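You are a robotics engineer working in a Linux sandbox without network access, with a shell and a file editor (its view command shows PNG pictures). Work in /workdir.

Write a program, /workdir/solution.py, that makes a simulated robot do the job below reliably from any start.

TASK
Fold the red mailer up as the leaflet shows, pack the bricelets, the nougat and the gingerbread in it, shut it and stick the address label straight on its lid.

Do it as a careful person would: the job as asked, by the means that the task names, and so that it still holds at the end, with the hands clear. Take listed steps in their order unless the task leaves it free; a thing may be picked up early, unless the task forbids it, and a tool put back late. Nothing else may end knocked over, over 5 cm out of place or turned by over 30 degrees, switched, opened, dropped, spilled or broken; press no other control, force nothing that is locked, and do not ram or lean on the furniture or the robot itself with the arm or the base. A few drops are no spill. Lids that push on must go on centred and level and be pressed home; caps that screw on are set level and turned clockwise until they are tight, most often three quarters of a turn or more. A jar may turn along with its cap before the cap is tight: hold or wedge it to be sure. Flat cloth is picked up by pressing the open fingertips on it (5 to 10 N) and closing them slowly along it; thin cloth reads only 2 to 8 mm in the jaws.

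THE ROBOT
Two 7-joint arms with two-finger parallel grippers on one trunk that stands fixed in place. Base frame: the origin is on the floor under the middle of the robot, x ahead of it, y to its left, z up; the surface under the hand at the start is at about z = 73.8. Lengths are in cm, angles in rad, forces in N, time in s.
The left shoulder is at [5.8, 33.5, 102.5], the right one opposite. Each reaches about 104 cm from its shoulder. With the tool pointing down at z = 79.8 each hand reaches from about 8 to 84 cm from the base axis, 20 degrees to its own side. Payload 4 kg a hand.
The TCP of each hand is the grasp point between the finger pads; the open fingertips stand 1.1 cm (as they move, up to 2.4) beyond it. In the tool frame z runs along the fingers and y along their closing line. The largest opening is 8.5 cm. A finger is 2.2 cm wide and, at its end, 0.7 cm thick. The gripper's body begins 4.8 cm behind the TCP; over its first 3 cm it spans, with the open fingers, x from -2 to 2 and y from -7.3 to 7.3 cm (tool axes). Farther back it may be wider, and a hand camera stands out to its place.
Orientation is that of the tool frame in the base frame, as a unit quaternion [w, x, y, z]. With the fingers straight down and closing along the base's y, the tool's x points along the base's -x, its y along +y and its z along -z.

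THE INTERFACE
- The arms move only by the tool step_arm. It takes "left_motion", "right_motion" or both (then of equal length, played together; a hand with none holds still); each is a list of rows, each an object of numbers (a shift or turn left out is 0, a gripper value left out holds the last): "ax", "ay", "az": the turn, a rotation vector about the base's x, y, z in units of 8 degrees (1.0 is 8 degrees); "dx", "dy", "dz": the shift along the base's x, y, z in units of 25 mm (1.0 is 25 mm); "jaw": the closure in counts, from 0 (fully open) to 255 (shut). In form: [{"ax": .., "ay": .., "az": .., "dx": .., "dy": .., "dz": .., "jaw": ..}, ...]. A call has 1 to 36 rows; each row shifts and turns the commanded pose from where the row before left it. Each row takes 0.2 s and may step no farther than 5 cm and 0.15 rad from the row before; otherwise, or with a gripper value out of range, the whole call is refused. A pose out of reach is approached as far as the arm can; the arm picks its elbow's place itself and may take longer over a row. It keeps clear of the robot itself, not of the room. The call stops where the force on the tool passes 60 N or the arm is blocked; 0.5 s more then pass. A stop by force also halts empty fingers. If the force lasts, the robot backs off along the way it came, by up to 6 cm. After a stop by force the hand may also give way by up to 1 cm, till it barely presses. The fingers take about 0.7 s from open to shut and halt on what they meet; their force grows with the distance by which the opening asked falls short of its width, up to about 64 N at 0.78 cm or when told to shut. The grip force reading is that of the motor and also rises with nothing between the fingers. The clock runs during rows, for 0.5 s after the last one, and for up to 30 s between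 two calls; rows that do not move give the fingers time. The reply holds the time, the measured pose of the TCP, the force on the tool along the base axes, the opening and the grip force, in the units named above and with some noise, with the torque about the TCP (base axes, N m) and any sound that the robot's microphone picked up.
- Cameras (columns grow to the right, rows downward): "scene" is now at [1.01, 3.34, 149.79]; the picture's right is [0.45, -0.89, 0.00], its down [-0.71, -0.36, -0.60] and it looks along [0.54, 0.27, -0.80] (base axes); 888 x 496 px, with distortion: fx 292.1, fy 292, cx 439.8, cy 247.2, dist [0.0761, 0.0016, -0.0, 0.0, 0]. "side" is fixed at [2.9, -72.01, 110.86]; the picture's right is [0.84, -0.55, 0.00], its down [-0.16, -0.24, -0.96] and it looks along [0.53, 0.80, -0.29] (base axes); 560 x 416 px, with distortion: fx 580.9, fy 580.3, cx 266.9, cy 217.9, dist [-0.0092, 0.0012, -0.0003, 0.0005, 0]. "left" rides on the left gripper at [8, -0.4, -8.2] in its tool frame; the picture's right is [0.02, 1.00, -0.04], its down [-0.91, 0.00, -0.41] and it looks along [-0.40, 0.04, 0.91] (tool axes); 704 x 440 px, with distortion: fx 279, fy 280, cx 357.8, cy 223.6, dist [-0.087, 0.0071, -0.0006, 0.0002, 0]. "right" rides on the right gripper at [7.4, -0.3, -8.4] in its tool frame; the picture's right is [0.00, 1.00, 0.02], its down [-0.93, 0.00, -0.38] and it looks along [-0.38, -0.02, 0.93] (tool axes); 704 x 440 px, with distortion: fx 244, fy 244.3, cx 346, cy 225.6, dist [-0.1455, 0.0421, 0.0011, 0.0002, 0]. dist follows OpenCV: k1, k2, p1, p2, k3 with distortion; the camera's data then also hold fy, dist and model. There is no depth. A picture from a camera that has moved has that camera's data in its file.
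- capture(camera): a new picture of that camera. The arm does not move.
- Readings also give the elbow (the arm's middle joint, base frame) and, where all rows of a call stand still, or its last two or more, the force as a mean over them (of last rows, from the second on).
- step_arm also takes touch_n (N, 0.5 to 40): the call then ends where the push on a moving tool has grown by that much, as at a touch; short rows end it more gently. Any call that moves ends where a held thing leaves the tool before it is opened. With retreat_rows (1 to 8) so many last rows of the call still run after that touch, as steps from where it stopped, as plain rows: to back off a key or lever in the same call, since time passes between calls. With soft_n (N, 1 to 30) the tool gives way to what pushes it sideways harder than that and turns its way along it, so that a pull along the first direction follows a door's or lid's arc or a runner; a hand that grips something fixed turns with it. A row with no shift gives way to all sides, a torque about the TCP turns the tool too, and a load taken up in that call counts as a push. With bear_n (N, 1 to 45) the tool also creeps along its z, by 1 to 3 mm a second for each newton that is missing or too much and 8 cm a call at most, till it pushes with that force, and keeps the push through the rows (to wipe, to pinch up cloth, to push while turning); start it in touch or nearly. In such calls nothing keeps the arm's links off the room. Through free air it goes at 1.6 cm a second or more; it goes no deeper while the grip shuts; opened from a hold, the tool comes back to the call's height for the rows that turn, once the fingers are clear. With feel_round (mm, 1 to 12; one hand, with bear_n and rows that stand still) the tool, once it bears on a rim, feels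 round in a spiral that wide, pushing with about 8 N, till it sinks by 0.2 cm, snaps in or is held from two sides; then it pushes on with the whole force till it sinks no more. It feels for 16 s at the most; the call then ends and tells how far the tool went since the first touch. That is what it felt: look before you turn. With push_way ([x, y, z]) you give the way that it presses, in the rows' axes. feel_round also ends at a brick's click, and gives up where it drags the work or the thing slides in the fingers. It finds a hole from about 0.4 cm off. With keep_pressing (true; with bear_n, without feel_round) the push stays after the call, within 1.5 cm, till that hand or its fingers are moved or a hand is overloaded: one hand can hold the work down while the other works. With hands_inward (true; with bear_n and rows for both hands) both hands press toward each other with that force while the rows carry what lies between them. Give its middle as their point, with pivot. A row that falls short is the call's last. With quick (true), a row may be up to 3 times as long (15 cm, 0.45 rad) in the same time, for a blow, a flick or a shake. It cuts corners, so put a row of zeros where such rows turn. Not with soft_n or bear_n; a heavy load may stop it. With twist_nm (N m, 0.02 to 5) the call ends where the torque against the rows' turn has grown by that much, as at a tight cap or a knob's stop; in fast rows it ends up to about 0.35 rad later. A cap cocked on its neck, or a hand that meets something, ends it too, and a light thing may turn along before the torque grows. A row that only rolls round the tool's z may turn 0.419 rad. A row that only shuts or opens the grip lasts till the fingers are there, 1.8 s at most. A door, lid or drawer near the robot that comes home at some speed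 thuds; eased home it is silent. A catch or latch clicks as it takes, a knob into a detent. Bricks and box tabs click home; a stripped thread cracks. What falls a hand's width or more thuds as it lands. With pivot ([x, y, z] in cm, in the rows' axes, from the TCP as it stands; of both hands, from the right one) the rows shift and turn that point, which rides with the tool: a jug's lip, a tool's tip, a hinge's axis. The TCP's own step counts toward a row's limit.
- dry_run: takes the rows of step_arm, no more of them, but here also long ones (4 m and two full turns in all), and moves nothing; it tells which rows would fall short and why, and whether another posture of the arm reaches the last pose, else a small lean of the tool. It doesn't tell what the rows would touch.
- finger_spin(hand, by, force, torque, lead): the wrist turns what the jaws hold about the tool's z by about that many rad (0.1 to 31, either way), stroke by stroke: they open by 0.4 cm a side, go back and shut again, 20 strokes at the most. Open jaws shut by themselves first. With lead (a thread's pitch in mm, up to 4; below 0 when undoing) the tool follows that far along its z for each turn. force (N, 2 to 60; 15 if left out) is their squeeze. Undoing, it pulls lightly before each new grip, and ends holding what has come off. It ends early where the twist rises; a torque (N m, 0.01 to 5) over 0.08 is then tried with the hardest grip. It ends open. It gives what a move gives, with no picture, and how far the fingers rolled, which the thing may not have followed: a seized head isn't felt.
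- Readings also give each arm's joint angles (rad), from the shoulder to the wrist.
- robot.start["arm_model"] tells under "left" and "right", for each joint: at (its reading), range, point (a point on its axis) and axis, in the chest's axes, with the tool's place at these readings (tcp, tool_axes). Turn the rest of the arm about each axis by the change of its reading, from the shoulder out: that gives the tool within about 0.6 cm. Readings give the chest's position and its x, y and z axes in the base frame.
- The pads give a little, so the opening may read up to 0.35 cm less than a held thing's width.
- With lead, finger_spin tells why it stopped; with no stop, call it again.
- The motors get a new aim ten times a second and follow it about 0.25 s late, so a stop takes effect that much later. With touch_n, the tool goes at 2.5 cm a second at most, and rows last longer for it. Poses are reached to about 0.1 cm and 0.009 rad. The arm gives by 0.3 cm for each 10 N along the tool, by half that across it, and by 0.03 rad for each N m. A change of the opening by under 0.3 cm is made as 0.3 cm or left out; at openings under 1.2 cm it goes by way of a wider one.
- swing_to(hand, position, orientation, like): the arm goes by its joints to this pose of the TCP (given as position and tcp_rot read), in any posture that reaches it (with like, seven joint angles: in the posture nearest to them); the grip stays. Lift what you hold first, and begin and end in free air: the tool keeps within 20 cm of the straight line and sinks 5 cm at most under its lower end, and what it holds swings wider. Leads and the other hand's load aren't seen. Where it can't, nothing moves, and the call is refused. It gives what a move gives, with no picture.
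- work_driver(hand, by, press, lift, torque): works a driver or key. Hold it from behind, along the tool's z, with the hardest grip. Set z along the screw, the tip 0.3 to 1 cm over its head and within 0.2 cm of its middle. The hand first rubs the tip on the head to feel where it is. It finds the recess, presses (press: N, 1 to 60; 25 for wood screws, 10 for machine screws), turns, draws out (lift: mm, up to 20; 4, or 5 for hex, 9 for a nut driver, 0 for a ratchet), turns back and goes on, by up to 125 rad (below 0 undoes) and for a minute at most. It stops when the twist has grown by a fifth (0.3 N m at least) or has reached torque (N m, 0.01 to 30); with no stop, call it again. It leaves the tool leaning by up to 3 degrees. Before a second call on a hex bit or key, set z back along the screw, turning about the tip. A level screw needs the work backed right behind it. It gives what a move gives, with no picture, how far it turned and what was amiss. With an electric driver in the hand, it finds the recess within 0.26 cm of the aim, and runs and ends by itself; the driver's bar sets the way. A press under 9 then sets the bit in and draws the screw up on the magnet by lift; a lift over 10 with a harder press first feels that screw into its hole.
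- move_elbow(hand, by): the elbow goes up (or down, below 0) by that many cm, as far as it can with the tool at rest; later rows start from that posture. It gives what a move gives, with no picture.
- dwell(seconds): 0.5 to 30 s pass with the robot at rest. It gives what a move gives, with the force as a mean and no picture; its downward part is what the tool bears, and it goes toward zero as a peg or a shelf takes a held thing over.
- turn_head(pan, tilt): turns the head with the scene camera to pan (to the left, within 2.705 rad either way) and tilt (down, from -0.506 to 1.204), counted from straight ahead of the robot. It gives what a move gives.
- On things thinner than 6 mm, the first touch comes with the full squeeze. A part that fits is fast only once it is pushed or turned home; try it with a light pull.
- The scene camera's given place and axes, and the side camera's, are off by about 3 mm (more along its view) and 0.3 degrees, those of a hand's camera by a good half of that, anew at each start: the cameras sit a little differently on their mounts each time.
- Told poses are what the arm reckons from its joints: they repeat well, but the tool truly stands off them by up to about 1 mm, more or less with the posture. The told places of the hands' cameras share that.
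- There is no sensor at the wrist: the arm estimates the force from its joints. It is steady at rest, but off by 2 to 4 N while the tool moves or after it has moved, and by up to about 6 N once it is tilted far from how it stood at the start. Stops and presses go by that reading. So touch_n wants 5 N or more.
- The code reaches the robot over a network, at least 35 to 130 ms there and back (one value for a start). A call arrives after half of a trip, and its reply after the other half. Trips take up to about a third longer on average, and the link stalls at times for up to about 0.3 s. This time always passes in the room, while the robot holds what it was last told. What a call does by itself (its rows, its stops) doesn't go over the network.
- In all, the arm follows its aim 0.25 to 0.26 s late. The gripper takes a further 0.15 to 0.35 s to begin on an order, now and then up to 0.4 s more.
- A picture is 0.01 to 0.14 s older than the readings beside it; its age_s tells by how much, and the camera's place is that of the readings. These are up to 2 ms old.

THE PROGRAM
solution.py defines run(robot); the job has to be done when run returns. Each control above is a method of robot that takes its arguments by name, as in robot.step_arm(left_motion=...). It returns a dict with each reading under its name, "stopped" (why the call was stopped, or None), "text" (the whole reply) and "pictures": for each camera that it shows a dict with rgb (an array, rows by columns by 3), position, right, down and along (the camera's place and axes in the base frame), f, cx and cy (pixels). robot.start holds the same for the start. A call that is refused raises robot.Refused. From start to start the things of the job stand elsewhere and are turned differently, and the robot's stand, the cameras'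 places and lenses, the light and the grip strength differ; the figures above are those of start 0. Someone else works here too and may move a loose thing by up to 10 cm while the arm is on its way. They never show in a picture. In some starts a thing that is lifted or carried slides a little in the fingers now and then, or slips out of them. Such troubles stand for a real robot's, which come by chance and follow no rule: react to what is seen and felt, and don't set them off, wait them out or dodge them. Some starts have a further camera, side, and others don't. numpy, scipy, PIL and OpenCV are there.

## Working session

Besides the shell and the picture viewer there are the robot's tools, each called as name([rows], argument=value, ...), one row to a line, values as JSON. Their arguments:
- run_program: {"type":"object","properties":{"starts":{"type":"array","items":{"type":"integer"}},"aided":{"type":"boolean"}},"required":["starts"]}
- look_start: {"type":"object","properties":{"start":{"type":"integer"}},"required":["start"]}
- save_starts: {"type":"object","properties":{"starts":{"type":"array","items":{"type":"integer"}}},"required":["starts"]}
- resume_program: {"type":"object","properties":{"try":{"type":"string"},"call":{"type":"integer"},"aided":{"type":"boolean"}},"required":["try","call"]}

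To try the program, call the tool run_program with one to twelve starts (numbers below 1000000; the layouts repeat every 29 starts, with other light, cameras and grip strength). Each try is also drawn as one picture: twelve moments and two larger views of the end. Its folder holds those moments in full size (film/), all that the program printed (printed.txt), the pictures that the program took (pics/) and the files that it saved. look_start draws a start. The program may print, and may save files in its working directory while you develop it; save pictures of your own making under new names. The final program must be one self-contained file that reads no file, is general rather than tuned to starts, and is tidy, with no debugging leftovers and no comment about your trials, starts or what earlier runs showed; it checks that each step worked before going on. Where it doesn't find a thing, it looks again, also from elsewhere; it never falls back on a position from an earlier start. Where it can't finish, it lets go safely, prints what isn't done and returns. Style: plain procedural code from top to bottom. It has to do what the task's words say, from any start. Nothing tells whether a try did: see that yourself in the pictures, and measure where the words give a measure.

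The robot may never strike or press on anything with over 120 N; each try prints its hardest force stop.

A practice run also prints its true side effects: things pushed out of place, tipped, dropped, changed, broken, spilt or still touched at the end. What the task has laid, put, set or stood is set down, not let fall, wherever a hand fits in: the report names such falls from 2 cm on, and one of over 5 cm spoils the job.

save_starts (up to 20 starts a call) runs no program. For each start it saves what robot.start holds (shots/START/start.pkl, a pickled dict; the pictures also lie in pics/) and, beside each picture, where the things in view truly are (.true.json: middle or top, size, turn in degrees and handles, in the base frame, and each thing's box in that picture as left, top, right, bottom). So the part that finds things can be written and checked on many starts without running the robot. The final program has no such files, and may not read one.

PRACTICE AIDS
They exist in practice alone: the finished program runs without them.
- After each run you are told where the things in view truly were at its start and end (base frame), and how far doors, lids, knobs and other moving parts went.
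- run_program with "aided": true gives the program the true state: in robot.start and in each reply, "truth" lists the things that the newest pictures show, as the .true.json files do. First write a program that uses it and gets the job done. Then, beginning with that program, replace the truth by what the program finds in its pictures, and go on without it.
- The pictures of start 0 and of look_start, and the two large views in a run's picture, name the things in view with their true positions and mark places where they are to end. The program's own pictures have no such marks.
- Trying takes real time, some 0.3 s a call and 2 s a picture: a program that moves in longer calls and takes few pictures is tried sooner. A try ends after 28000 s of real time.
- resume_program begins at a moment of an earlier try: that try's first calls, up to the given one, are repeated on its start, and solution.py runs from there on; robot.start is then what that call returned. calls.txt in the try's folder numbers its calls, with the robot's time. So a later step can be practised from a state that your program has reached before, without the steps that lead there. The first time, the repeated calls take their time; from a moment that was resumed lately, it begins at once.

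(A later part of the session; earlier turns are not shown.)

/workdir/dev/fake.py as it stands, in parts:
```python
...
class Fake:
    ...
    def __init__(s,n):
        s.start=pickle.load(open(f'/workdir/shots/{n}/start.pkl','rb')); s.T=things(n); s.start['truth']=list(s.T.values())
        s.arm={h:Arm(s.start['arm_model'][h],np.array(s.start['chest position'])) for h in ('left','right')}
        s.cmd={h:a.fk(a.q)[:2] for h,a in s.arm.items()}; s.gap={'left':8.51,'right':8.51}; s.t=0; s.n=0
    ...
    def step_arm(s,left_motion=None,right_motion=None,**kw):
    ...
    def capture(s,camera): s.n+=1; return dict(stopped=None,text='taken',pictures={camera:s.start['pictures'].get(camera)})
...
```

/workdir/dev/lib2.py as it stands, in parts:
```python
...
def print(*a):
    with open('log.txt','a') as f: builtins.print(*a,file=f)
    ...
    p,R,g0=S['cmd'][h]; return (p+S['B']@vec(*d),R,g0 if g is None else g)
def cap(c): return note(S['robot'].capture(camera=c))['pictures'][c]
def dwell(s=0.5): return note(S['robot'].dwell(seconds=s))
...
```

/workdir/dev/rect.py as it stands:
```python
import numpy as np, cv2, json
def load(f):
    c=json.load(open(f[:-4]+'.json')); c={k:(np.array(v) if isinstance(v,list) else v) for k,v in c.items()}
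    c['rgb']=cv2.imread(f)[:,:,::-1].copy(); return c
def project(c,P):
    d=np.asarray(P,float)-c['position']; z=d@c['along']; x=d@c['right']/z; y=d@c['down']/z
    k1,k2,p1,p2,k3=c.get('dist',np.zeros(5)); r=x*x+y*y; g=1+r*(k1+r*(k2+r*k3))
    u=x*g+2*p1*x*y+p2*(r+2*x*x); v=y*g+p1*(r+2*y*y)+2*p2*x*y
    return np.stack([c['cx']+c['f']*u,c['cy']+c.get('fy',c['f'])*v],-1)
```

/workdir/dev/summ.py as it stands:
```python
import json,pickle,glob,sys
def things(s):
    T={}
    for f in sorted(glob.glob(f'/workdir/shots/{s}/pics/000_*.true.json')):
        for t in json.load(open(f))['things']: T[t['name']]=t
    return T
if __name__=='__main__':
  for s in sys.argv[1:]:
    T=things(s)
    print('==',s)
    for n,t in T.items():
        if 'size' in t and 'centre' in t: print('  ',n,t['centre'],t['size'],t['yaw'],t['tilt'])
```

View /workdir/v/r_a.png

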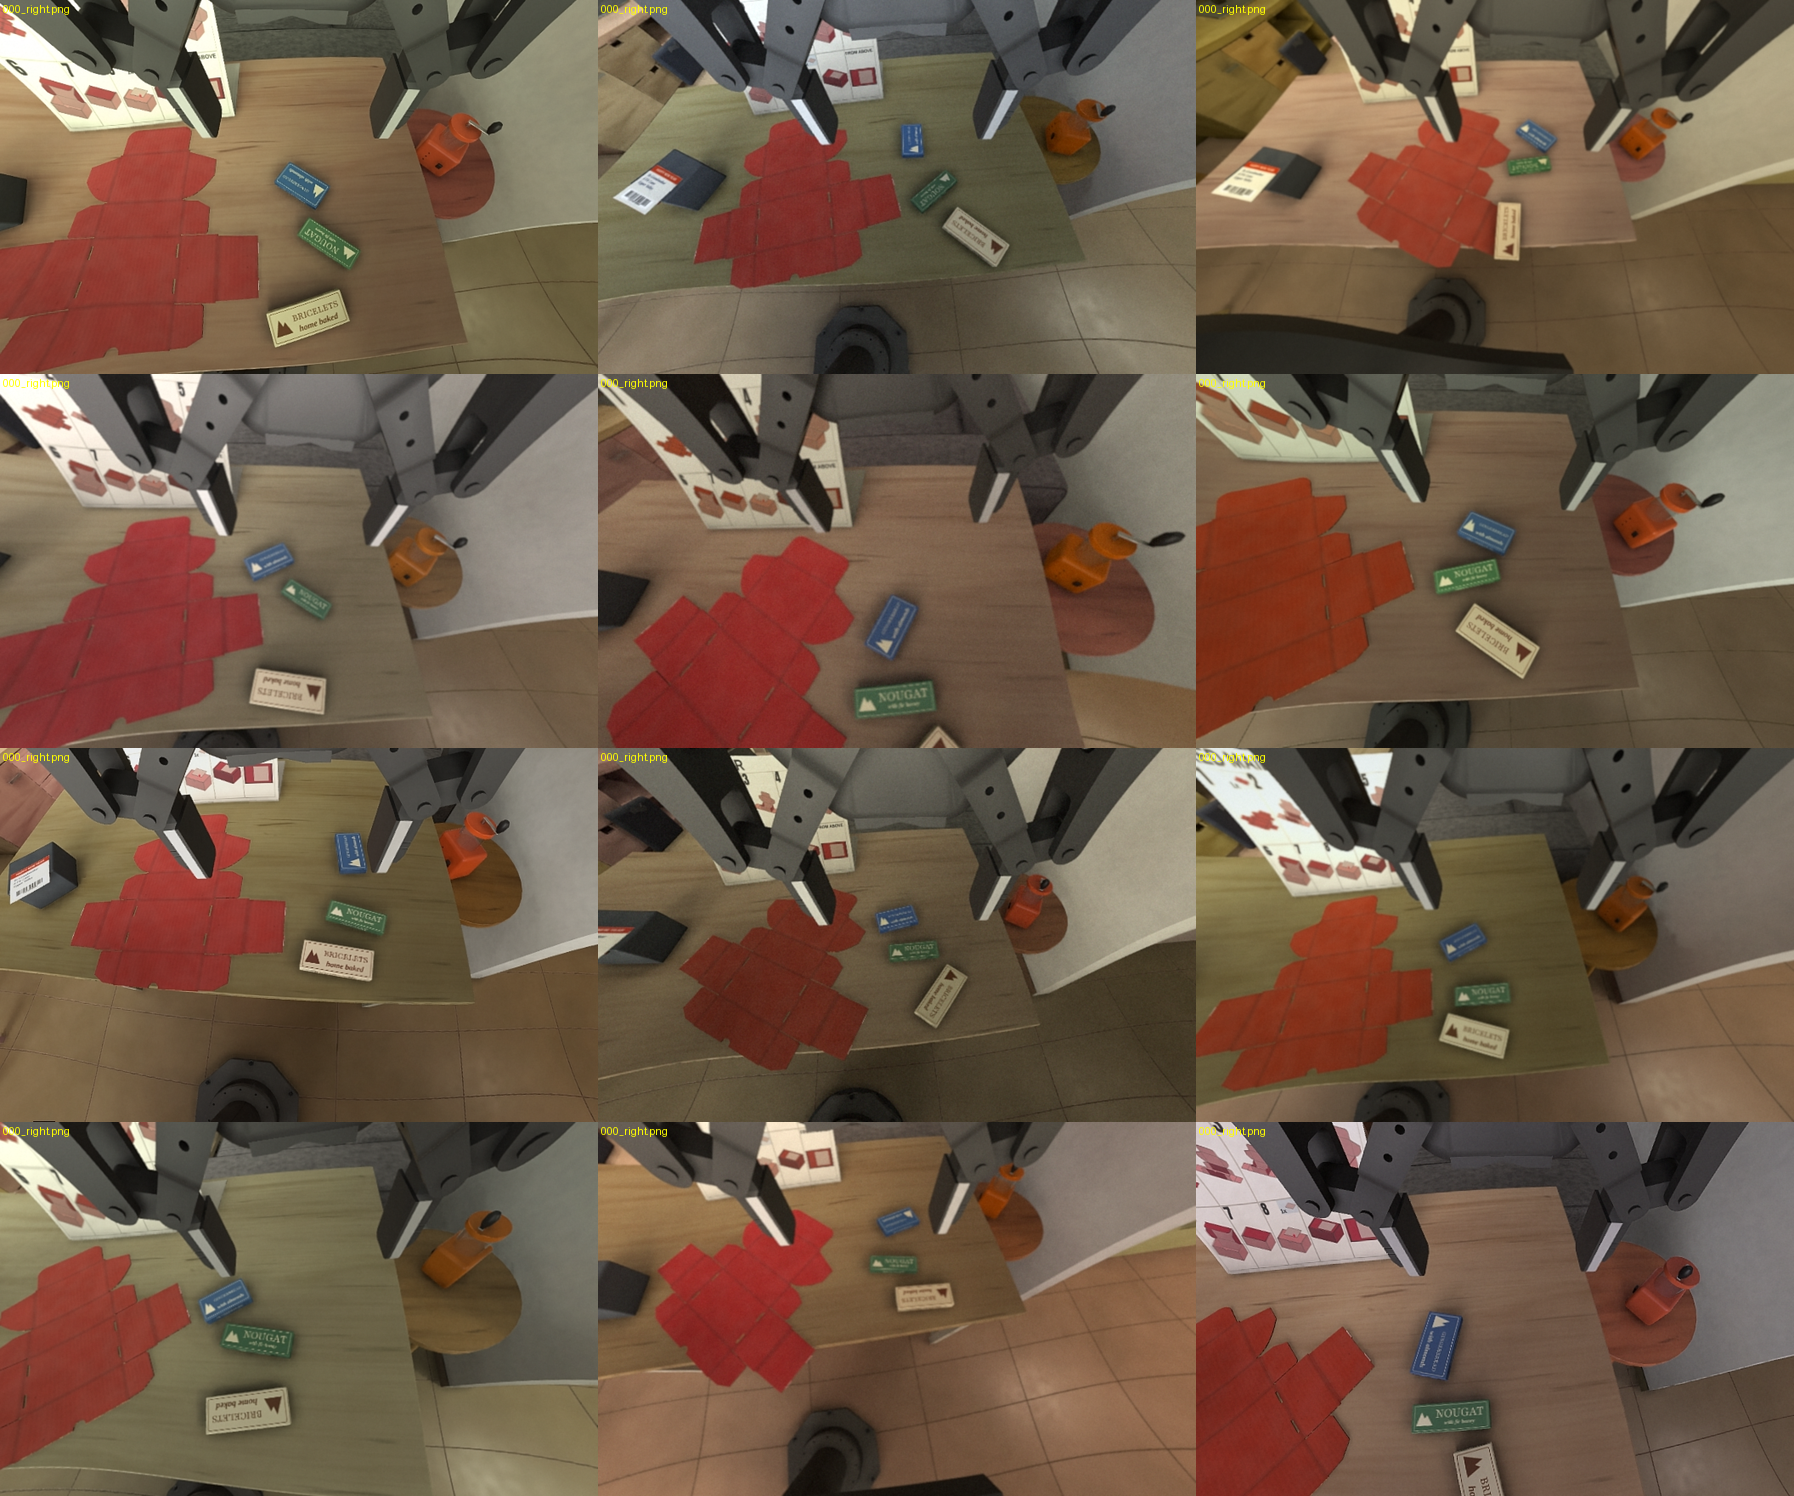

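```bash
cd /workdir && mkdir -p src && cat > src/a_base.py <<'E'
"""Folds the red mailer, packs three cartons into it, shuts it and labels it.

Lengths are in cm and angles in degrees. Most motions are written in the frame of the thing in
work: u to its right, v away from the robot, z up. A side is -1 for left and 1 for right, and names
the hand on that side as well. A waypoint is (TCP position, tool axes, jaw opening) in the base frame.
"""
from types import SimpleNamespace

import cv2
import numpy as np
from scipy.ndimage import gaussian_filter1d, map_coordinates
from scipy.spatial.transform import Rotation

X, Y, UP = np.eye(3)
LEFT, RIGHT = SIDES = (-1, 1)
HAND = {LEFT: "left", RIGHT: "right"}
OPEN = 8.5
CARD = 0.19
ELBOW_OUT = [-0.6, 0.55, -1.25, 1.45, 0.5, 1.5, 2.5]

state = SimpleNamespace()


class Trouble(Exception):
    """A step did not work."""


# ---------------------------------------------------------------- geometry

def vec(*values):
    return np.array(values, float)


def unit(v):
    return np.asarray(v, float) / np.linalg.norm(v, axis=-1, keepdims=True)


def sin(angle):
    return np.sin(np.radians(angle))


def cos(angle):
    return np.cos(np.radians(angle))


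def bearing(v):
    return np.degrees(np.arctan2(v[1], v[0]))


def wrap(angle, period=360):
    return (angle + period / 2) % period - period / 2


def span(first, last, step):
    return np.linspace(first, last, int(np.ceil(abs(last - first) / step)) + 1)


def turn(axis, angle):
    return cv2.Rodrigues(unit(axis) * np.radians(angle))[0]


def frame(z, x):
    z = unit(z)
    x = unit(vec(*x) - z * (z @ x))
    return np.stack([x, np.cross(z, x), z], 1)


def down(camera, lean_u=0.0, lean_v=0.0):
    """Tool axes pointing down, the camera at that angle from +v toward +u, the wrist leaning by these slopes."""
    return frame((-lean_u, -lean_v, -1), (sin(camera), cos(camera), 0))


def finger_length(opening):
    """How far the fingertips stand beyond the TCP."""
    return np.sqrt(5.75 ** 2 - (opening / 2 - 0.57) ** 2) - 3.3


def work_at(place):
    """Makes a thing's place the frame of the motions that follow."""
    state.origin = vec(place["x"], place["y"], place["z"])
    state.axes = turn(UP, place["yaw"])


def at(point, tool, opening=0.0, finger=0):
    """The waypoint that puts the fingertips at a point; with finger +-1, the inner edge of that fingertip."""
    tcp = vec(*point) - tool[:, 2] * finger_length(opening) - finger * tool[:, 1] * opening / 2
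    return state.origin + state.axes @ tcp, state.axes @ tool, opening


# ---------------------------------------------------------------- motion

def read(reply):
    state.readings.update(reply)
    return reply


def pose(side):
    w, x, y, z = state.readings[HAND[side] + "_tcp_rot"]
    return vec(*state.readings[HAND[side] + "_position"]), Rotation.from_quat([x, y, z, w]).as_matrix()


def gap(side):
    return state.readings[HAND[side] + "_finger_gap"]


def fingertips(side):
    tcp, tool = pose(side)
    return state.axes.T @ (tcp + tool[:, 2] * finger_length(gap(side)) - state.origin)


def here(side, shift=(0, 0, 0), opening=None):
    tcp, tool, asked = state.aim[side]
    return tcp + state.axes @ vec(*shift), tool, asked if opening is None else opening


def wait(seconds):
    read(state.robot.dwell(seconds=seconds))


def turn_between(a, b):
    return Rotation.from_matrix(b[1] @ a[1].T).as_rotvec()


def blend(side, a, b, part):
    """A waypoint between two others; the wrist rolls the way round that its joint range allows."""
    leans, rolls = [], []
    for _, tool, _ in (a, b):
        across = np.cross(-UP, tool[:, 2])
        size = np.linalg.norm(across)
        leans.append(across / max(size, 1e-9) * np.arctan2(size, -tool[2, 2]))
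        roll = bearing(cv2.Rodrigues(-leans[-1])[0] @ tool[:, 0])
        rolls.append(wrap(roll - 45 * side) + 45 * side)
    roll = rolls[0] + (rolls[1] - rolls[0]) * part
    lean = cv2.Rodrigues(leans[0] + (leans[1] - leans[0]) * part)[0]
    return a[0] + (b[0] - a[0]) * part, lean @ frame(-UP, (cos(roll), sin(roll), 0)), a[2] + (b[2] - a[2]) * part


def row(a, b):
    values = [*(b[0] - a[0]) / 2.5, *np.degrees(turn_between(a, b)) / 8, np.clip(255 * (1 - b[2] / OPEN), 0, 255)]
    return dict(zip(("dx", "dy", "dz", "ax", "ay", "az", "jaw"), map(float, values)))


def move(paths, step=4.0, turn_step=0.13, **options):
    """Leads one or both hands through their waypoints. Tells whether a touch ended it."""
    ways = {side: [state.aim[side]] for side in paths}
    for goals in zip(*paths.values()):
        count = 1
        for side, goal in zip(paths, goals):
            last = ways[side][-1]
            rates = [turn_between(blend(side, last, goal, f), blend(side, last, goal, f + 0.1)) for f in (0, 0.45, 0.9)]
            count = max(count, np.linalg.norm(goal[0] - last[0]) / step,
                        10 * np.linalg.norm(rates, axis=1).max() / turn_step)
        for side, goal in zip(paths, goals):
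            last = ways[side][-1]
            ways[side] += [blend(side, last, goal, f) for f in span(0, 1, 1 / count)[1:]]
    done, total = 0, len(ways[next(iter(paths))]) - 1
    while done < total:
        count = min(36, total - done)
        rows = {}
        for side, way in ways.items():
            points = [state.aim[side]] + way[done + 1:done + 1 + count]
            rows[HAND[side] + "_motion"] = [row(a, b) for a, b in zip(points, points[1:])]
        reply = read(state.robot.step_arm(**rows, **options))
        stop, short = reply["stopped"], "out of reach" in reply["text"]
        if stop:
            count = min([count] + [int(word) for word in stop.split() if word.isdigit()][:1])
        done += max(count, 1)
        for side, way in ways.items():
            state.aim[side] = (*pose(side), way[done][2]) if stop or short else way[done]
        if short:
            raise Trouble("a pose is out of reach")
        if stop and "left the tool" not in stop:
            if "touch_n" in options:
                return True
            raise Trouble("the arm was " + stop)
    return False


def go(side, *way, **options):
    return move({side: way}, **options)


def swing(side, waypoint, **options):
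    """Goes to a waypoint by the joints."""
    x, y, z, w = map(float, Rotation.from_matrix(waypoint[1]).as_quat())
    read(state.robot.swing_to(hand=HAND[side], position=waypoint[0].tolist(), orientation=[w, x, y, z], **options))
    state.aim[side] = (*pose(side), state.aim[side][2])


def home(side):
    """Where a hand hides nothing on the table from the head's camera."""
    return vec(50, -side * 30, state.table + 32), frame(-UP, -X), OPEN


E
cat > src/b_vision.py <<'E'
# ---------------------------------------------------------------- seeing

def robot_spheres():
    """Spheres (x, y, z, radius) that cover both arms."""
    spheres = []
    for side in SIDES:
        tcp, tool = pose(side)
        half, tip = gap(side) / 2, finger_length(gap(side))
        parts = [(0, 0, -7, 3.2), (0, 0, -11, 4.6), (-3.5, 0, -10.3, 3.5), (8.4, 0, -10, 3), (5, 0, -16, 6.3)]
        parts += [(0, 0, z, 5.3) for z in span(-16, -31, 4)]
        for k in (-1, 1):
            parts += [(0, k * (half + 0.6), tip - back, 1.5) for back in (0.8, 2, 3.2)]
            parts += [(0, k * (half + 1.6), tip - 5.2, 2.6), (0, k * (4 + half / 5), -6.3, 3.1)]
        spheres += [(*(tcp + tool @ part[:3]), part[3]) for part in np.array(parts)]
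        elbow = vec(*state.readings[HAND[side] + "_elbow"])
        shoulder = vec(*state.readings["chest position"]) + vec(5.8, -side * 33.5, 0)
        for end in (tcp - 31 * tool[:, 2], shoulder):
            spheres += [(*point, 6) for point in np.linspace(elbow, end, 10)]
    return np.array(spheres)


def look(*cameras):
    """New pictures, each with its camera's name and the arms' places."""
    views = []
    for camera in cameras:
        name = HAND.get(camera, camera)
        view = dict(state.robot.capture(camera=name)["pictures"][name])
        view.update(name=name, rgb=np.asarray(view["rgb"], np.float32), spheres=robot_spheres())
        views.append(view)
    return views


def camera_pose(view, mounts):
    """The camera's place and axes, corrected for how it sits on its mount."""
    error = vec(*[mounts.get((view["name"], k), 0) for k in range(6)])
    axes = unit([view["right"], view["down"], view["along"]]).T
    return vec(*view["position"]) + axes @ error[:3], axes @ cv2.Rodrigues(np.radians(error[3:]))[0]


def sample(view, image, points):
    """An image's values at points of the camera frame, and whether they lie inside the picture."""
    depth = np.maximum(points[..., 2], 1e-3)
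    x, y = points[..., 0] / depth, points[..., 1] / depth
    k1, k2, p1, p2, k3 = view.get("dist", np.zeros(5))
    r = np.minimum(x * x + y * y, 9)
    gain = 1 + r * (k1 + r * (k2 + r * k3))
    column = view["cx"] + view["f"] * (x * gain + 2 * p1 * x * y + p2 * (r + 2 * x * x))
    line = view["cy"] + view.get("fy", view["f"]) * (y * gain + p1 * (r + 2 * y * y) + 2 * p2 * x * y)
    inside = (r < 3) & (1 + r * (3 * k1 + r * (5 * k2 + r * 7 * k3)) > 0.2)
    inside &= (column > 1) & (column < image.shape[1] - 2) & (line > 1) & (line < image.shape[0] - 2)
    return map_coordinates(image, [line, column], order=1, mode="nearest"), inside


def hidden(view, points):
    """Whether an arm stands before these points of the camera frame."""
    eye, axes = camera_pose(view, state.mounts)
    centres, radii = (view["spheres"][:, :3] - eye) @ axes, view["spheres"][:, 3]
    tangents = (centres ** 2).sum(1) - radii ** 2
    along = unit(points) @ centres.T
    nearer = along - radii < np.linalg.norm(points, axis=-1, keepdims=True)
    return ((tangents > 4) & (along > 0) & (along ** 2 > tangents) & nearer).any(-1)


def seen_at(view, image, points):
    """An image's values at points of the base frame; zero where the camera cannot see them."""
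    eye, axes = camera_pose(view, state.mounts)
    points = (points - eye) @ axes
    values, inside = sample(view, image, points)
    return values * (inside & ~hidden(view, points))


def edges_in(view, polygons, mounts):
    """The polygons' edges in the camera frame: starts, ends, and inward normals of their planes of sight."""
    eye, axes = camera_pose(view, mounts)
    starts = (np.vstack(polygons) - eye) @ axes
    ends = (np.vstack([part for p in polygons for part in (p[1:], p[:1])]) - eye) @ axes
    middles = (np.repeat([p.mean(0) for p in polygons], [len(p) for p in polygons], 0) - eye) @ axes
    normals = unit(np.cross(starts, ends))
    return starts, ends, normals * np.sign((normals * middles).sum(1, keepdims=True))


def covered(points, polygons, normals):
    """Whether the lines of sight through these points meet one of the convex polygons."""
    within = normals @ points.T > 0
    return np.any([part.all(0) for part in np.split(within, np.cumsum([len(p) for p in polygons])[:-1])], 0)


def match_area(views, colour, shape, guesses, spread, reach):
    """Moves a shape until it covers most of its colour and least of anything else."""
    middle = np.vstack(shape(guesses[0])).mean(0)
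    grid = np.stack(np.meshgrid(*[np.linspace(-reach, reach, 81)] * 2), -1).reshape(-1, 2)
    samples = []
    for view in views:
        eye, axes = camera_pose(view, state.mounts)
        centre = (middle - eye) @ axes
        points = centre + grid @ frame(centre, (1, 0.4, 0))[:, :2].T
        values, inside = sample(view, colour(view["rgb"]), points)
        inside &= ~hidden(view, 1.5 * points)
        samples.append((points[inside], values[inside]))

    def worth(place, guess):
        polygons = shape(place)
        total = -sum(((place[key] - guess[key]) / spread[key]) ** 2 for key in spread)
        for view, (points, values) in zip(views, samples):
            total += values[covered(points, polygons, edges_in(view, polygons, state.mounts)[2])].sum()
        return total

    results = []
    for guess in sorted(guesses, key=lambda g: -worth(g, g))[:3]:
        place, best = guess, worth(guess, guess)
        for size in (1, 1, 0.5, 0.5, 0.25, 0.25, 0.12):
            for key in spread:
                for sign in (-1, 1):
                    while True:
                        trial = {**place, key: place[key] + sign * size * spread[key]}
                        value = worth(trial, guess)
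                        if value <= best:
                            break
                        place, best = trial, value
        results.append((best, place))
    return max(results, key=lambda result: result[0])[1]


def outline_offsets(view, image, polygons, mounts, reach):
    """Points along a shape's outline (edge, part of it, outward direction), and how far outside them its colour ends."""
    starts, ends, normals = edges_in(view, polygons, mounts)
    counts = np.ceil(np.linalg.norm(ends - starts, axis=1) / 0.7).astype(int)
    edge = np.repeat(np.arange(len(counts)), counts)
    part = np.concatenate([(np.arange(n) + 0.5) / n for n in counts])[:, None]
    points, outward = starts[edge] + part * (ends - starts)[edge], -normals[edge]
    free = covered(points - 0.4 * outward, polygons, normals) & sample(view, image, points)[1]
    for away in (0.1, 0.7):
        free &= ~covered(points + away * outward, polygons, normals) & ~hidden(view, points + away * outward)
    points, outward = points[free], outward[free]
    steps = span(-reach - 0.5, reach + 0.5, 0.05)
    profiles, inside = sample(view, image, points[:, None] + steps[:, None] * outward[:, None])
    falls = np.maximum(-gaussian_filter1d(profiles, 2, order=1), 0) * inside
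    peaks = steps[np.argmax(falls / (1 + (steps / reach) ** 2), 1)]
    falls = falls * (abs(steps - peaks[:, None]) < 0.45)
    offsets = falls @ steps / (falls.sum(1) + 1e-9)
    return edge[free], part[free], outward, np.where(falls.sum(1) > 0.6, offsets, np.inf)


def match_outline(views, colour, shape, guess, spread, reaches=(1.5, 1.0, 0.6, 0.4)):
    """Lays a shape's outline exactly on its colour's edges. 'fit' is the share of the outline found there."""
    images = [colour(view["rgb"]) for view in views]
    place, keys = dict(guess), list(spread)
    for reach in reaches:
        trials = [place] + [{**place, key: place[key] + 0.01 * spread[key]} for key in keys]
        shapes = [shape(trial) for trial in trials]
        slopes, offsets = [], []
        for view, image in zip(views, images):
            edge, part, outward, offset = outline_offsets(view, image, shapes[0], {**state.mounts, **place}, reach)
            edges = [edges_in(view, polygons, {**state.mounts, **trial}) for trial, polygons in zip(trials, shapes)]
            moved = np.array([((a + part * (b - a)) * outward).sum(1) for a, b in ((e[0][edge], e[1][edge]) for e in edges)])
            slopes.append(100 * (moved[1:] - moved[0]).T)
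            offsets.append(offset)
        slopes, offsets = np.vstack(slopes), np.concatenate(offsets)
        count = len(offsets)
        slopes, offsets = slopes[np.isfinite(offsets)], offsets[np.isfinite(offsets)]
        strayed = vec(*[(place[key] - guess[key]) / spread[key] for key in keys])
        change = np.zeros(len(keys))
        for _ in range(6):
            weights = 10 / (1 + ((offsets - slopes @ change) / (0.6 * reach)) ** 2) ** 2
            change = np.linalg.solve((slopes.T * weights) @ slopes + np.eye(len(keys)), (slopes.T * weights) @ offsets - strayed)
        place.update({key: place[key] + step * spread[key] for key, step in zip(keys, change)})
        place["fit"] = (abs(offsets - slopes @ change) < 0.3).sum() / max(count, 20)
    return place


def placed(place, points):
    return np.asarray(points, float) @ turn(UP, place["yaw"]).T + vec(place["x"], place["y"], place["z"])


def rectangle(place):
    u, v = place["length"] / 2, place["width"] / 2
    return [placed(place, [(-u, -v, 0), (u, -v, 0), (u, v, 0), (-u, v, 0)])]


def densest(view, colour, z, size, allowed=None):
    """The place at height z with most of a colour round it."""
    points = np.stack(np.meshgrid(span(15, 95, 0.5), span(-70, 70, 0.5), [z]), -1)[:, :, 0]
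    values = np.maximum(seen_at(view, colour(view["rgb"]), points), 0).astype(np.float32)
    if allowed is not None:
        values = values * allowed(points)
    x, y, z = points.reshape(-1, 3)[np.argmax(cv2.GaussianBlur(values, (0, 0), size / 0.5))]
    return {"x": x, "y": y, "z": z}


def ratio(a, b, middle, width):
    """From -1 to 1 as a / b passes the middle value."""
    return np.clip(np.log((a + 3) / (b + 3) / middle) / width, -1, 1)


def red(rgb):
    rgb = cv2.GaussianBlur(rgb, (0, 0), 0.6)
    return ratio(rgb[..., 0], rgb[..., 1], 1.66, 0.25)


# ---------------------------------------------------------------- the mailer's shape

def across(*rows):
    """A symmetric outline from its right half."""
    return list(rows) + [(-u, v) for u, v in reversed(rows)]


def mailer_panels():
    """Each panel of the flat blank: the panel it hangs on, a point and the axis of its crease, its outline."""
    panels = {
        "floor": (None, (0, 0), X, across((9.3, -5.85), (9.3, 5.85))),
        "front": ("floor", (0, -5.85), -X, across((9.07, -12.95), (9.07, -5.85))),
        "back": ("floor", (0, 5.85), X, across((9.07, 5.85), (9.07, 13.05))),
        "lid": ("back", (0, 13.05), X, across((8.5, 13.05), (8.5, 24.45))),
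        "tuck": ("lid", (0, 24.45), X, across((8.05, 24.45), (8, 29.3), (7.45, 30.6), (6.1, 31.15))),
    }
    ear = [(9.07, 6.1), (14.45, 6.2), (14.45, 11.25), (11.9, 12.7), (9.07, 12.85)]
    wing = [(8.5, 13.3), (10.3, 13.75), (12.5, 15.25), (14.75, 18), (14.75, 21.7), (8.5, 24.1)]
    for side in SIDES:
        for name, parent, u, outline in (
                ("front ear", "front", 9.07, [(u, -v) for u, v in ear]),
                ("back ear", "back", 9.07, ear),
                ("wing", "lid", 8.5, wing),
                ("outer", "floor", 9.3, [(9.3, -5.85), (16.5, -5.85), (16.5, 5.85), (9.3, 5.85)]),
                ("top", ("outer", side), 16.5, [(16.5, -5.6), (17, -5.6), (17, 5.6), (16.5, 5.6)]),
                ("inner", ("top", side), 17, [(17, -5.6), (24, -5.25), (24, 5.25), (17, 5.6)])):
            panels[name, side] = (parent, (side * u, 0), -side * Y, [(side * a, b) for a, b in outline])
    return {name: (parent, vec(*point, CARD / 2), axis, np.array([(*p, CARD / 2) for p in outline]))
            for name, (parent, point, axis, outline) in panels.items()}


PANELS = mailer_panels()


def mailer(place):
    """The panels' outlines in the base frame, for a place and the creases' angles."""
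    poses = {None: (turn(UP, place["yaw"]), vec(place["x"], place["y"], place["z"]))}
    polygons = []
    for name, (parent, point, axis, outline) in PANELS.items():
        axes, origin = poses[parent]
        folded = axes @ turn(axis, place.get(name, 0))
        poses[name] = folded, origin + (axes - folded) @ point
        polygons.append(outline @ folded.T + poses[name][1])
    return polygons


E
cat > dev/h.py <<'E'
"""offline harness"""
import sys,glob,pickle,time,json; sys.path.insert(0,'/workdir/dev')
import numpy as np
np.set_printoptions(precision=2,suppress=True,linewidth=200)
for f in sorted(glob.glob('/workdir/src/[a-y]_*.py')): exec(compile(open(f).read(),f,'exec'),globals())
from summ import things
import rect
def startviews(s):
    d=pickle.load(open(f'/workdir/shots/{s}/start.pkl','rb')); state.readings=dict(d); state.mounts={}; state.table=73.8
    return {n:dict(p,name=n,rgb=np.asarray(p['rgb'],np.float32),spheres=robot_spheres()) for n,p in d['pictures'].items()}
def fileview(f):
    c=rect.load(f); return dict(c,name=f.split('_')[-1][:-4],rgb=c['rgb'].astype(np.float32),spheres=np.array([[0,0,-100,1.]]))
def draw(view,polys,scale=2,crop=True,col=(0,255,0),pad=30):
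    eye,ax=camera_pose(view,state.mounts); c=dict(view,position=eye,right=ax[:,0],down=ax[:,1],along=ax[:,2])
    im=cv2.resize(view['rgb'].astype(np.uint8),None,fx=scale,fy=scale,interpolation=cv2.INTER_CUBIC); Q=[]
    for p in polys:
        P=np.vstack([np.linspace(a,b,8) for a,b in zip(p,np.roll(p,-1,0))]); d=(P-eye)@ax; P=P[d[:,2]>0.45*np.linalg.norm(d,axis=1)]
        if len(P)<2: continue
        q=(rect.project(c,P)+0.5)*scale-0.5; Q.append(q)
        cv2.polylines(im,[(q*8).astype(np.int32)],False,col,1,cv2.LINE_AA,3)
    if crop and Q:
        Q=np.vstack(Q); a=np.maximum(Q.min(0)-pad*scale,0).astype(int); b=(Q.max(0)+pad*scale).astype(int); im=im[a[1]:b[1],a[0]:b[0]]
    return im
def sheet(ims,out,cols=3,w=600):
    ims=[cv2.resize(m,None,fx=w/max(m.shape[:2]),fy=w/max(m.shape[:2]),interpolation=cv2.INTER_AREA) for m in ims if m.size]
    h=max(m.shape[0] for m in ims); W=np.zeros((h*((len(ims)+cols-1)//cols),w*cols+2,3),np.uint8)
    for i,m in enumerate(ims): W[h*(i//cols):h*(i//cols)+m.shape[0],w*(i%cols):w*(i%cols)+m.shape[1]]=m
    cv2.imwrite(out,W[:,:,::-1])
def show(p): return ' '.join(f"{k if isinstance(k,str) else k[0]+str(k[1])}={v:.2f}" for k,v in p.items())
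E
cat > /tmp/t.py <<'E'
exec(open('/workdir/dev/h.py').read())
ims=[]
for s in range(12):
    V=startviews(s); t=things(s)['red mailer']; t0=time.time()
    c=densest(V['scene'],red,73.8,9)
    G=[dict(c,x=c['x']+5*sin(a),y=c['y']-5*cos(a),yaw=a) for a in range(-180,180,15)]
    p=match_area([V['scene']],red,mailer,G,dict(x=3,y=3,yaw=10),40); t1=time.time()
    p=match_outline([V['scene']],red,mailer,p,dict(x=3,y=3,yaw=10,z=1))
    sp=dict(x=3,y=3,yaw=10,z=1.5); 
    for n,k in (('scene',1),('left',0.6),('right',0.6)):
        for i in range(6): sp[n,i]=0.3*k*(1.5 if i==2 else 1); p[n,i]=0
    q=match_outline([V[n] for n in('scene','left','right')],red,mailer,p,sp)
    e=lambda p:vec(p['x']-t['centre'][0],p['y']-t['centre'][1],p['z']-t['foot_top_z'][0],p['yaw']-t['yaw'],p['fit'])
    print(s,e(p),e(q),f'{t1-t0:.1f} {time.time()-t1:.1f}')
    state.mounts=q
    if s in(2,4,7): ims+=[draw(V[n],mailer(q)) for n in('scene','left','right')]
sheet(ims,'v/t.png')
E
python3 /tmp/t.py
```

```text
0 [ 0.27 -0.13  0.85 -0.47  0.99] [-0.21 -0.11  0.25 -0.15  0.99] 0.3 0.1
1 [-0.32  0.45  0.44  0.32  0.99] [-0.09 -0.05  0.01  0.4   0.99] 0.2 0.1
2 [-0.24 -0.05  0.46  0.15  0.9 ] [-0.15 -0.15  0.36  0.23  0.89] 0.2 0.1
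3 [-0.39 -0.37  0.52 -0.01  0.99] [-0.15 -0.03  0.41  0.19  0.99] 0.2 0.1
4 [-0.79  0.39  1.04  0.04  0.99] [-0.44 -0.1   0.53 -0.07  0.99] 0.1 0.1
5 [ 0.45 -0.51 -0.83  0.58  0.99] [-0.    0.01  0.21  0.5   0.99] 0.2 0.1
6 [-0.59 -0.31  1.59  0.05  0.99] [-0.18 -0.08  0.63  0.33  0.99] 0.2 0.1
7 [-0.17  0.07 -0.15  0.17  0.99] [ 0.01 -0.01  0.16  0.07  0.99] 0.2 0.1
8 [0.57 0.09 0.28 0.03 0.99] [-0.15 -0.04  0.32 -0.01  0.99] 0.2 0.1
9 [ 0.27  0.22 -0.67  0.03  0.99] [-0.04  0.09  0.08 -0.14  0.99] 0.2 0.1
10 [0.12 0.12 1.55 0.31 0.99] [-0.24 -0.24  0.63 -0.06  0.99] 0.2 0.1
11 [ 0.04  0.14  0.49 -0.31  0.99] [-0.14 -0.3   0.47 -0.14  1.  ] 0.2 0.1
```

```bash
cd /workdir && cat > /tmp/t.py <<'E'
exec(open('/workdir/dev/h.py').read())
from collections import defaultdict
acc=defaultdict(list); cam=defaultdict(list)
names=[(n,i) for n,p in PANELS.items() for i in range(len(p[3]))]
for s in range(12):
    V=startviews(s); t=things(s)['red mailer']
    p=dict(x=t['centre'][0],y=t['centre'][1],z=(t['foot_top_z'][0]+t['foot_top_z'][1]+t['centre'][2])/3-0.095,yaw=t['yaw'])
    sp=dict(x=.03,y=.03,yaw=.3,z=.02); 
    for n,k in (('scene',1),('left',0.6),('right',0.6)):
        for i in range(6): sp[n,i]=0.3*k*(1.5 if i==2 else 1); p[n,i]=0
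    q=match_outline([V[n] for n in('scene','left','right')],red,mailer,p,sp); state.mounts=q
    o=[]
    for n in('scene','left','right'):
        edge,part,out,off=outline_offsets(V[n],red(V[n]['rgb']),mailer(q),q,0.6)
        o.append(np.median(off)); cam[n].append([q[n,i] for i in range(6)])
        if n!='scene':
          for e,f in zip(edge,off):
            if np.isfinite(f): acc[e].append(f)
    print(s,vec(*o))
for e in sorted(acc):
    n,i=names[e]; P=PANELS[n][3]
    if len(acc[e])>20: print(n,P[i][:2],P[(i+1)%len(P)][:2],f'{np.median(acc[e]):.2f} {np.std(acc[e]):.2f}')
for n in cam: print(n,np.mean(cam[n],0),np.std(cam[n],0))
E
python3 /tmp/t.py
```

```text
0 [0.02 0.02 0.03]
1 [0.03 0.01 0.01]
2 [0.03 0.01 0.03]
3 [0.02 0.02 0.02]
4 [0.04 0.04 0.05]
5 [-0.01  0.02  0.03]
6 [0.05 0.02 0.02]
7 [0.01 0.   0.01]
8 [0.01 0.01 0.02]
9 [-0.02  0.03 -0.  ]
10 [0.06 0.04 0.07]
11 [0.03 0.03 0.06]
front [ -9.07 -12.95] [  9.07 -12.95] 0.02 0.24
lid [ 8.5  24.45] [-8.5  24.45] 0.05 0.03
tuck [ 8.05 24.45] [ 8.  29.3] 0.05 0.06
tuck [ 8.  29.3] [ 7.45 30.6 ] -0.00 0.06
tuck [ 7.45 30.6 ] [ 6.1  31.15] -0.01 0.05
tuck [ 6.1  31.15] [-6.1  31.15] -0.02 0.03
tuck [-6.1  31.15] [-7.45 30.6 ] -0.01 0.04
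tuck [-7.45 30.6 ] [-8.  29.3] -0.01 0.04
tuck [-8.  29.3] [-8.05 24.45] 0.02 0.04
('front ear', -1) [-14.45  -6.2 ] [-14.45 -11.25] 0.03 0.05
('front ear', -1) [-14.45 -11.25] [-11.9 -12.7] 0.00 0.04
('front ear', -1) [-11.9 -12.7] [ -9.07 -12.85] -0.03 0.05
('back ear', -1) [-14.45   6.2 ] [-14.45  11.25] 0.03 0.04
('back ear', -1) [-14.45  11.25] [-11.9  12.7] 0.02 0.03
('back ear', -1) [-11.9  12.7] [-9.07 12.85] -0.01 0.03
('wing', -1) [-8.5 13.3] [-10.3   13.75] 0.06 0.07
('wing', -1) [-10.3   13.75] [-12.5   15.25] 0.12 0.08
('wing', -1) [-12.5   15.25] [-14.75  18.  ] 0.08 0.06
('wing', -1) [-14.75  18.  ] [-14.75  21.7 ] 0.07 0.03
('wing', -1) [-14.75  21.7 ] [-8.5 24.1] 0.01 0.03
('outer', -1) [-9.3  -5.85] [-16.5   -5.85] 0.04 0.05
('outer', -1) [-16.5    5.85] [-9.3   5.85] 0.05 0.06
('inner', -1) [-17.   -5.6] [-24.    -5.25] -0.00 0.05
('inner', -1) [-24.    -5.25] [-24.     5.25] -0.00 0.03
('inner', -1) [-24.     5.25] [-17.    5.6] 0.02 0.06
('front ear', 1) [14.45 -6.2 ] [ 14.45 -11.25] 0.05 0.04
('front ear', 1) [ 14.45 -11.25] [ 11.9 -12.7] 0.00 0.05
('front ear', 1) [ 11.9 -12.7] [  9.07 -12.85] -0.03 0.05
('back ear', 1) [14.45  6.2 ] [14.45 11.25] 0.03 0.04
('back ear', 1) [14.45 11.25] [11.9 12.7] 0.04 0.03
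('back ear', 1) [11.9 12.7] [ 9.07 12.85] 0.00 0.03
('wing', 1) [ 8.5 13.3] [10.3  13.75] 0.06 0.09
('wing', 1) [10.3  13.75] [12.5  15.25] 0.12 0.09
('wing', 1) [12.5  15.25] [14.75 18.  ] 0.06 0.07
('wing', 1) [14.75 18.  ] [14.75 21.7 ] 0.06 0.04
('wing', 1) [14.75 21.7 ] [ 8.5 24.1] 0.01 0.04
('outer', 1) [ 9.3  -5.85] [16.5  -5.85] 0.06 0.05
('outer', 1) [16.5   5.85] [9.3  5.85] 0.09 0.05
('top', 1) [16.5 -5.6] [17.  -5.6] 0.01 0.05
('top', 1) [17.   5.6] [16.5  5.6] 0.04 0.04
('inner', 1) [17.  -5.6] [24.   -5.25] 0.01 0.05
('inner', 1) [24.   -5.25] [24.    5.25] -0.01 0.04
('inner', 1) [24.    5.25] [17.   5.6] 0.05 0.08
scene [-0.    0.06  0.35 -0.09  0.   -0.  ] [0.1  0.11 0.6  0.2  0.14 0.14]
left [ 0.01  0.01  0.42 -0.03  0.06  0.04] [0.11 0.06 0.23 0.07 0.08 0.09]
right [ 0.1   0.    0.15 -0.01 -0.06 -0.02] [0.1  0.07 0.18 0.09 0.08 0.09]
```

```bash
cd /workdir && sed -i 's/(10.3, 13.75), (12.5, 15.25), (14.75, 18), (14.75, 21.7)/(10.3, 13.65), (12.55, 15.15), (14.8, 18), (14.8, 21.7)/' src/b_vision.py && for r in 025_start5 026_start5 027_start5 029_start5 031_start5 033_start5; do echo "== $r" $(ls runs/$r/pics | grep png | sed 's/.png//'); done; cut -c1-190 runs/026_start5/log.txt | grep '^#' | head -30; cut -c1-190 runs/031_start5/log.txt | grep '^#' | sed -n '7,14p'; cut -c1-190 runs/033_start5/log.txt | grep '^#' | head -14; tail -22 runs/026_start5/solution.py | grep -A22 'def run'
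```

```text
== 025_start5 000_left 000_right 000_scene 000_side 003_scene 027_left 029_left 031_left 033_left 034_scene
== 026_start5 043_scene 048_left 063_scene 076_left 078_left 080_left 082_left 085_left 087_left 089_left 093_left 097_left 098_scene
== 027_start5 100_scene 101_scene 104_scene 107_scene 108_left 115_right
== 029_start5 127_scene 136_right 163_right
== 031_start5 164_right 165_scene 170_right 177_right 186_right 192_right 201_right 208_right 215_scene 220_scene 224_scene 231_scene 235_scene 241_scene 244_scene 245_left 247_scene 248_left 250_scene 251_left 254_scene 255_left 260_scene 263_scene 264_left
== 033_start5 241_scene 242_scene 253_scene 257_left 262_left 264_left 266_left 270_left 272_scene 276_scene 277_left 286_right 287_scene 289_right 293_right 296_scene 298_left 300_left 302_left 305_scene 316_right 317_scene
#2 carried L[-26.4  -6.   24. ] g0.00 F[0 3 1] R[ 5.  -5.8  4.3] g0.19 F[ 0 -1  1] | box [-0.1  0.1  0.1] 0 0 bw=63 fw=90 lid=2
#3 behind L[-14.    9.    2.3] g0.00 F[-10   6   3] | box [0.4 0.1 0.1] -2 0 fw=90 lbe=-3
#5 ear L[-5.5  3.5  2.1] g0.00 F[-3  3  1] | box [-0.1  0.   0.1] 0 0 bw=68 fw=90 lbe=152 lid=2
#7 left L[-13.   0.   3.] g0.00 F[-3  3  2] | box [-0.1  0.   0.1] 0 0 fw=90 lbe=85
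#9 ear L[-6.4 -2.5  3. ] g0.00 F[-3  4  1] | box [-0.1 -0.1  0.1] 0 0 bw=68 fw=90 lbe=85 lfe=146
#11 left L[-13.9  -2.9  10. ] g0.00 F[-2  2  0] | box [-0.2  0.   0.1] 0 0 fw=90 lbe=85 lfe=82
#13 nudge L[-5.9  6.1 22.5] g0.00 F[-1  2  1] | box [-0.2 -0.1  0.1] 0 0 bw=90 fw=90 lid=4
#15 nudged L[-5.9 11.1 22.5] g0.00 F[-1  2  0] | box [-0.2  0.   0.1] 0 0 bw=86 fw=90 lid=4
#17 rolled L[-24.8  -1.4  12.5] g0.00 F[-1  3  1] R[ 6.2 -5.8  6.3] g0.19 F[-2  0 -1] | box [ 0.3 -0.   3.2] 0 12 bw=84 fw=90 lid=4 row=2 rwt=6
#19 under L[-23.3  -1.4   4.6] g0.00 F[-1  4  1] | box [ 0.3 -0.   3.3] 0 12 bw=84 fw=90 row=2 rwt=6
#20 up 35 L[-20.9  -1.3   6. ] g0.00 F[-3  0  3] | box [-0.2  0.   0.1] 0 0 fw=70 lbe=85 lfe=82 liw=10 low=29 lwt=10
#21 up L[-9.9 -1.3 11.6] g0.00 F[-2  1  2] | box [-0.1  0.1  0.1] 0 0 fw=70 lbe=89 lfe=88 liw=6 low=86 lwt=7 lid=4
#22 wall L[-9.9 -1.3 11.6] g0.00 F[-3  1  2] | box [-0.1  0.1  0.1] 0 0 fw=90 lbe=89 lfe=89 liw=5 low=87 lwt=6
#23 open L[-13.5  -1.3  10.8] g6.89 F[-1  2  2] | box [-0.1  0.   0.1] 0 0 fw=90 lbe=89 lfe=89 liw=4 low=86 lwt=4
#25 over 45 L[-9.3 -1.4  9.9] g6.89 F[-3  3  1] | box [-0.1  0.   0.1] 0 0 fw=90 lbe=90 lfe=90 liw=13 low=90 lwt=30 lid=4
#27 over 70 L[-7.8 -1.4  8.1] g6.89 F[-3  2  2] | box [-0.1  0.   0.1] 0 0 fw=90 lbe=90 lfe=90 liw=13 low=90 lwt=54 lid=4
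#29 over 90 L[-7.5 -1.4  6.4] g6.89 F[-2  2  2] | box [-0.1  0.   0.1] 0 0 bw=82 fw=90 lbe=90 lfe=90 liw=21 low=90 lwt=64
#31 down 5.2 L[-7.  -1.4  5.3] g4.97 F[-2  2  2] | box [0.  0.  0.1] 0 0 bw=84 fw=90 lbe=90 lfe=90 liw=30 low=90 lwt=84
#33 down 4.5 L[-7.5 -1.4  4.6] g3.84 F[-3  3  4] | box [ 0.1 -0.   0. ] 0 0 bw=84 fw=90 lbe=90 lfe=90 liw=39 low=90 lwt=90
#35 shut 2.5 L[-8.2 -1.4  4.3] g2.45 F[-2  1  0] | box [0.1 0.1 0.1] 0 0 bw=84 fw=90 lbe=90 lfe=90 liw=55 low=90 lwt=92
#37 shut 1.5 L[-8.6 -1.4  4.3] g1.49 F[-2  0  1] | box [0.1 0.1 0.1] 0 0 bw=84 fw=90 lbe=90 lfe=90 liw=70 low=90 lwt=93
#40 shut 0.6 L[-9.2 -1.5  4.3] g0.67 F[-2  3  1] | box [0.  0.  0.1] 0 0 bw=85 fw=90 lbe=90 lfe=90 liw=99 low=90 lwt=81
#45 off L[-9.1 -1.5 10. ] g3.05 F[0 3 0] | box [0.  0.1 0.1] 0 0 fw=90 lbe=90 lfe=90 liw=98 low=90 lwt=82 lid=4
#45 out R[-0.2 -2.1 11.9] g6.19 F[ 1  1 -1] | box [0. 0. 0.] 0 0 bw=85 fw=83 lfe=90 liw=98 lwt=82 lid=3 rfe=90 riw=99 rwt=80
#52 tuck held L[-12.2  10.1  13.7] g0.00 F[-1  2  0] R[ 3.4  7.1 22.2] g0.19 F[-1  0 -1] | box [-0.   0.1  0.1] 0 0 bw=85 lbe=90 lfe=90 liw=98 low=90 lwt=82 lid=2 tf=2
#54 wing L[-4.3  4.9 13.7] g0.00 F[0 2 1] | box [-0.1  0.2  0.1] 0 0 bw=85 lbe=90 lfe=90 liw=98 llw=169 low=90 lwt=82 lid=3 tf=2
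#56 wing left L[-20.    0.1  16.9] g0.00 F[-2  1  2] | box [-0.1  0.3  0.1] 0 0 lbe=90 lfe=90 liw=98 llw=97 low=90 lwt=82 lid=4 rwt=80
#58 swap L[-20.    0.   16.9] g0.00 F[-1  1  1] R[22.  2. 26.] g0.00 F[-1  0  0] | box [-0.1  0.3  0. ] 0 0 lbe=90 lfe=90 liw=98 llw=97 low=90 lwt=82 lid=4
#63 tuck held L[-3.7  7.2 22.3] g0.19 F[-1  1  1] R[12.  10.  13.8] g0.00 F[0 0 0] | box [0. 0. 0.] 0 0 bw=84 llw=97 lid=3 rbe=90 rfe=90 riw=99 row=90 rwt=80 tf=3
#65 wing R[ 4.2  4.9 13.8] g0.00 F[ 0 -4 -1] | box [0. 0. 0.] 0 0 bw=84 llw=97 lid=4 rbe=90 rfe=90 riw=99 rlw=167 row=90 rwt=80 tf=3
#67 wing left R[20.1 -0.1 17.1] g0.00 F[0 1 0] | box [0.  0.  0.1] 0 0 llw=97 lwt=82 lid=4 rbe=90 rfe=90 riw=99 rlw=96 row=90 rwt=80 tf=2
#3 side held R[ 9.1 -3.5  5.2] g0.65 F[ 0 -2  0] | box [-0.   0.1  0.1] 0 0 fw=84 llw=97 lid=4 rbe=90 rfe=90 riw=99 rlw=96 row=90 rwt=81 tf=2
#5 prefold L[-3.7  7.2 19.1] g0.19 F[-5  3  6] | box [0.1 0.2 0.1] 0 0 fw=84 llw=97 lid=-13 rbe=90 rfe=90 riw=100 rlw=96 row=90 rwt=80 tf=96
#8 let go L[-5.3  0.5 24.3] g4.01 F[-1  5  0] | box [-0.   0.1  0.1] 0 0 bw=84 fw=84 llw=97 rbe=90 rfe=90 riw=100 rlw=96 row=90 rwt=80 tf=54
#11 side free R[19.8 -2.9 11.9] g3.05 F[ 1 -1  0] | box [-0.1  0.1  0. ] 0 0 llw=97 lwt=82 rbe=90 rfe=90 riw=99 rlw=96 row=90 rwt=80 tf=54
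#13 over L[-1.8 13.3 24.9] g8.52 F[-2  1  1] | box [0. 0. 0.] 0 0 bw=84 llw=97 rbe=90 rfe=90 riw=99 rlw=96 row=90 rwt=80 tf=54
#15 half L[-1.8 -0.9 14. ] g8.52 F[-2  3  2] | box [0. 0. 0.] 0 0 bw=91 fw=84 lfe=90 liw=98 llw=97 low=90 lwt=82 lid=46 rlw=96 rwt=81 tf=74
#17 backed L[-1.9 -0.8 14. ] g8.52 F[-2  3  2] R[-0.   7.2  5. ] g8.52 F[1 1 1] | box [0. 0. 0.] 0 0 bw=91 lbe=90 liw=98 llw=97 lwt=82 lid=45 rbe=90 riw=99 rlw=96 rwt=81 tf=76
#19 curled L[-1.8 -2.7 13. ] g4.56 F[-3  2  4] R[-0.   7.2  5. ] g8.52 F[1 1 0] | box [0.2 0.2 0. ] -1 0 bw=91 lbe=90 liw=98 llw=97 lwt=82 lid=48 rbe=90 riw=99 rlw=96 rwt=81 tf=89
#21 curled L[-1.8 -2.1 12.1] g4.27 F[-2  2  2] R[-0.   7.3  5. ] g8.52 F[1 2 0] | box [0.2 0.2 0. ] -1 0 bw=91 fw=84 lbe=90 liw=98 llw=97 lwt=82 lid=51 rbe=90 riw=99 rlw=96 tf=110
#23 in L[-1.9 -3.2  9.8] g4.32 F[-1  2  3] | box [0.2 0.2 0. ] -1 0 bw=91 fw=84 lbe=90 lfe=90 liw=98 llw=97 low=90 lwt=82 lid=65 rbe=90 tf=107
#24 eased L[-1.8 -3.4 10.1] g4.27 F[-2  2  4] | box [0.2 0.1 0. ] 0 0 bw=91 fw=84 lbe=90 lfe=90 liw=98 llw=97 lwt=82 lid=65 rbe=90 rlw=96 tf=101
#27 off L[-1.8 -5.6 10.4] g8.52 F[-3  3  2] | box [ 0.1 -0.2  0.1] 1 0 fw=83 lfe=90 liw=98 llw=97 low=90 lwt=82 lid=67 rlw=96 rwt=81 tf=101
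#29 pressed L[-1.8 -6.1  7.5] g8.52 F[-2  3  3] | box [ 0.1 -0.2  0. ] 1 0 bw=91 fw=83 lbe=90 lfe=90 liw=98 llw=97 low=90 lwt=82 lid=91 rfe=90 rlw=96 tf=89
#34 end L[-11.8  -4.9  18. ] g8.52 F[1 2 1] | box [ 0.1 -0.2  0. ] 1 0 fw=83 lbe=90 lfe=90 liw=98 llw=97 low=90 lwt=82 lid=91 rbe=90 rlw=96 rwt=81 tf=89
def run(robot):
    init(robot); cap('scene'); S['z']=73.45; setbox()
    S['o']=vec(52,3.5,S['z']); S['B']=turn(UP,-90); go('right',hold(1),step=1.5); st('carried')
    stage_ears(-1); nudge(-1); stage_side(-1); setbox(); roll_in(-1)
```

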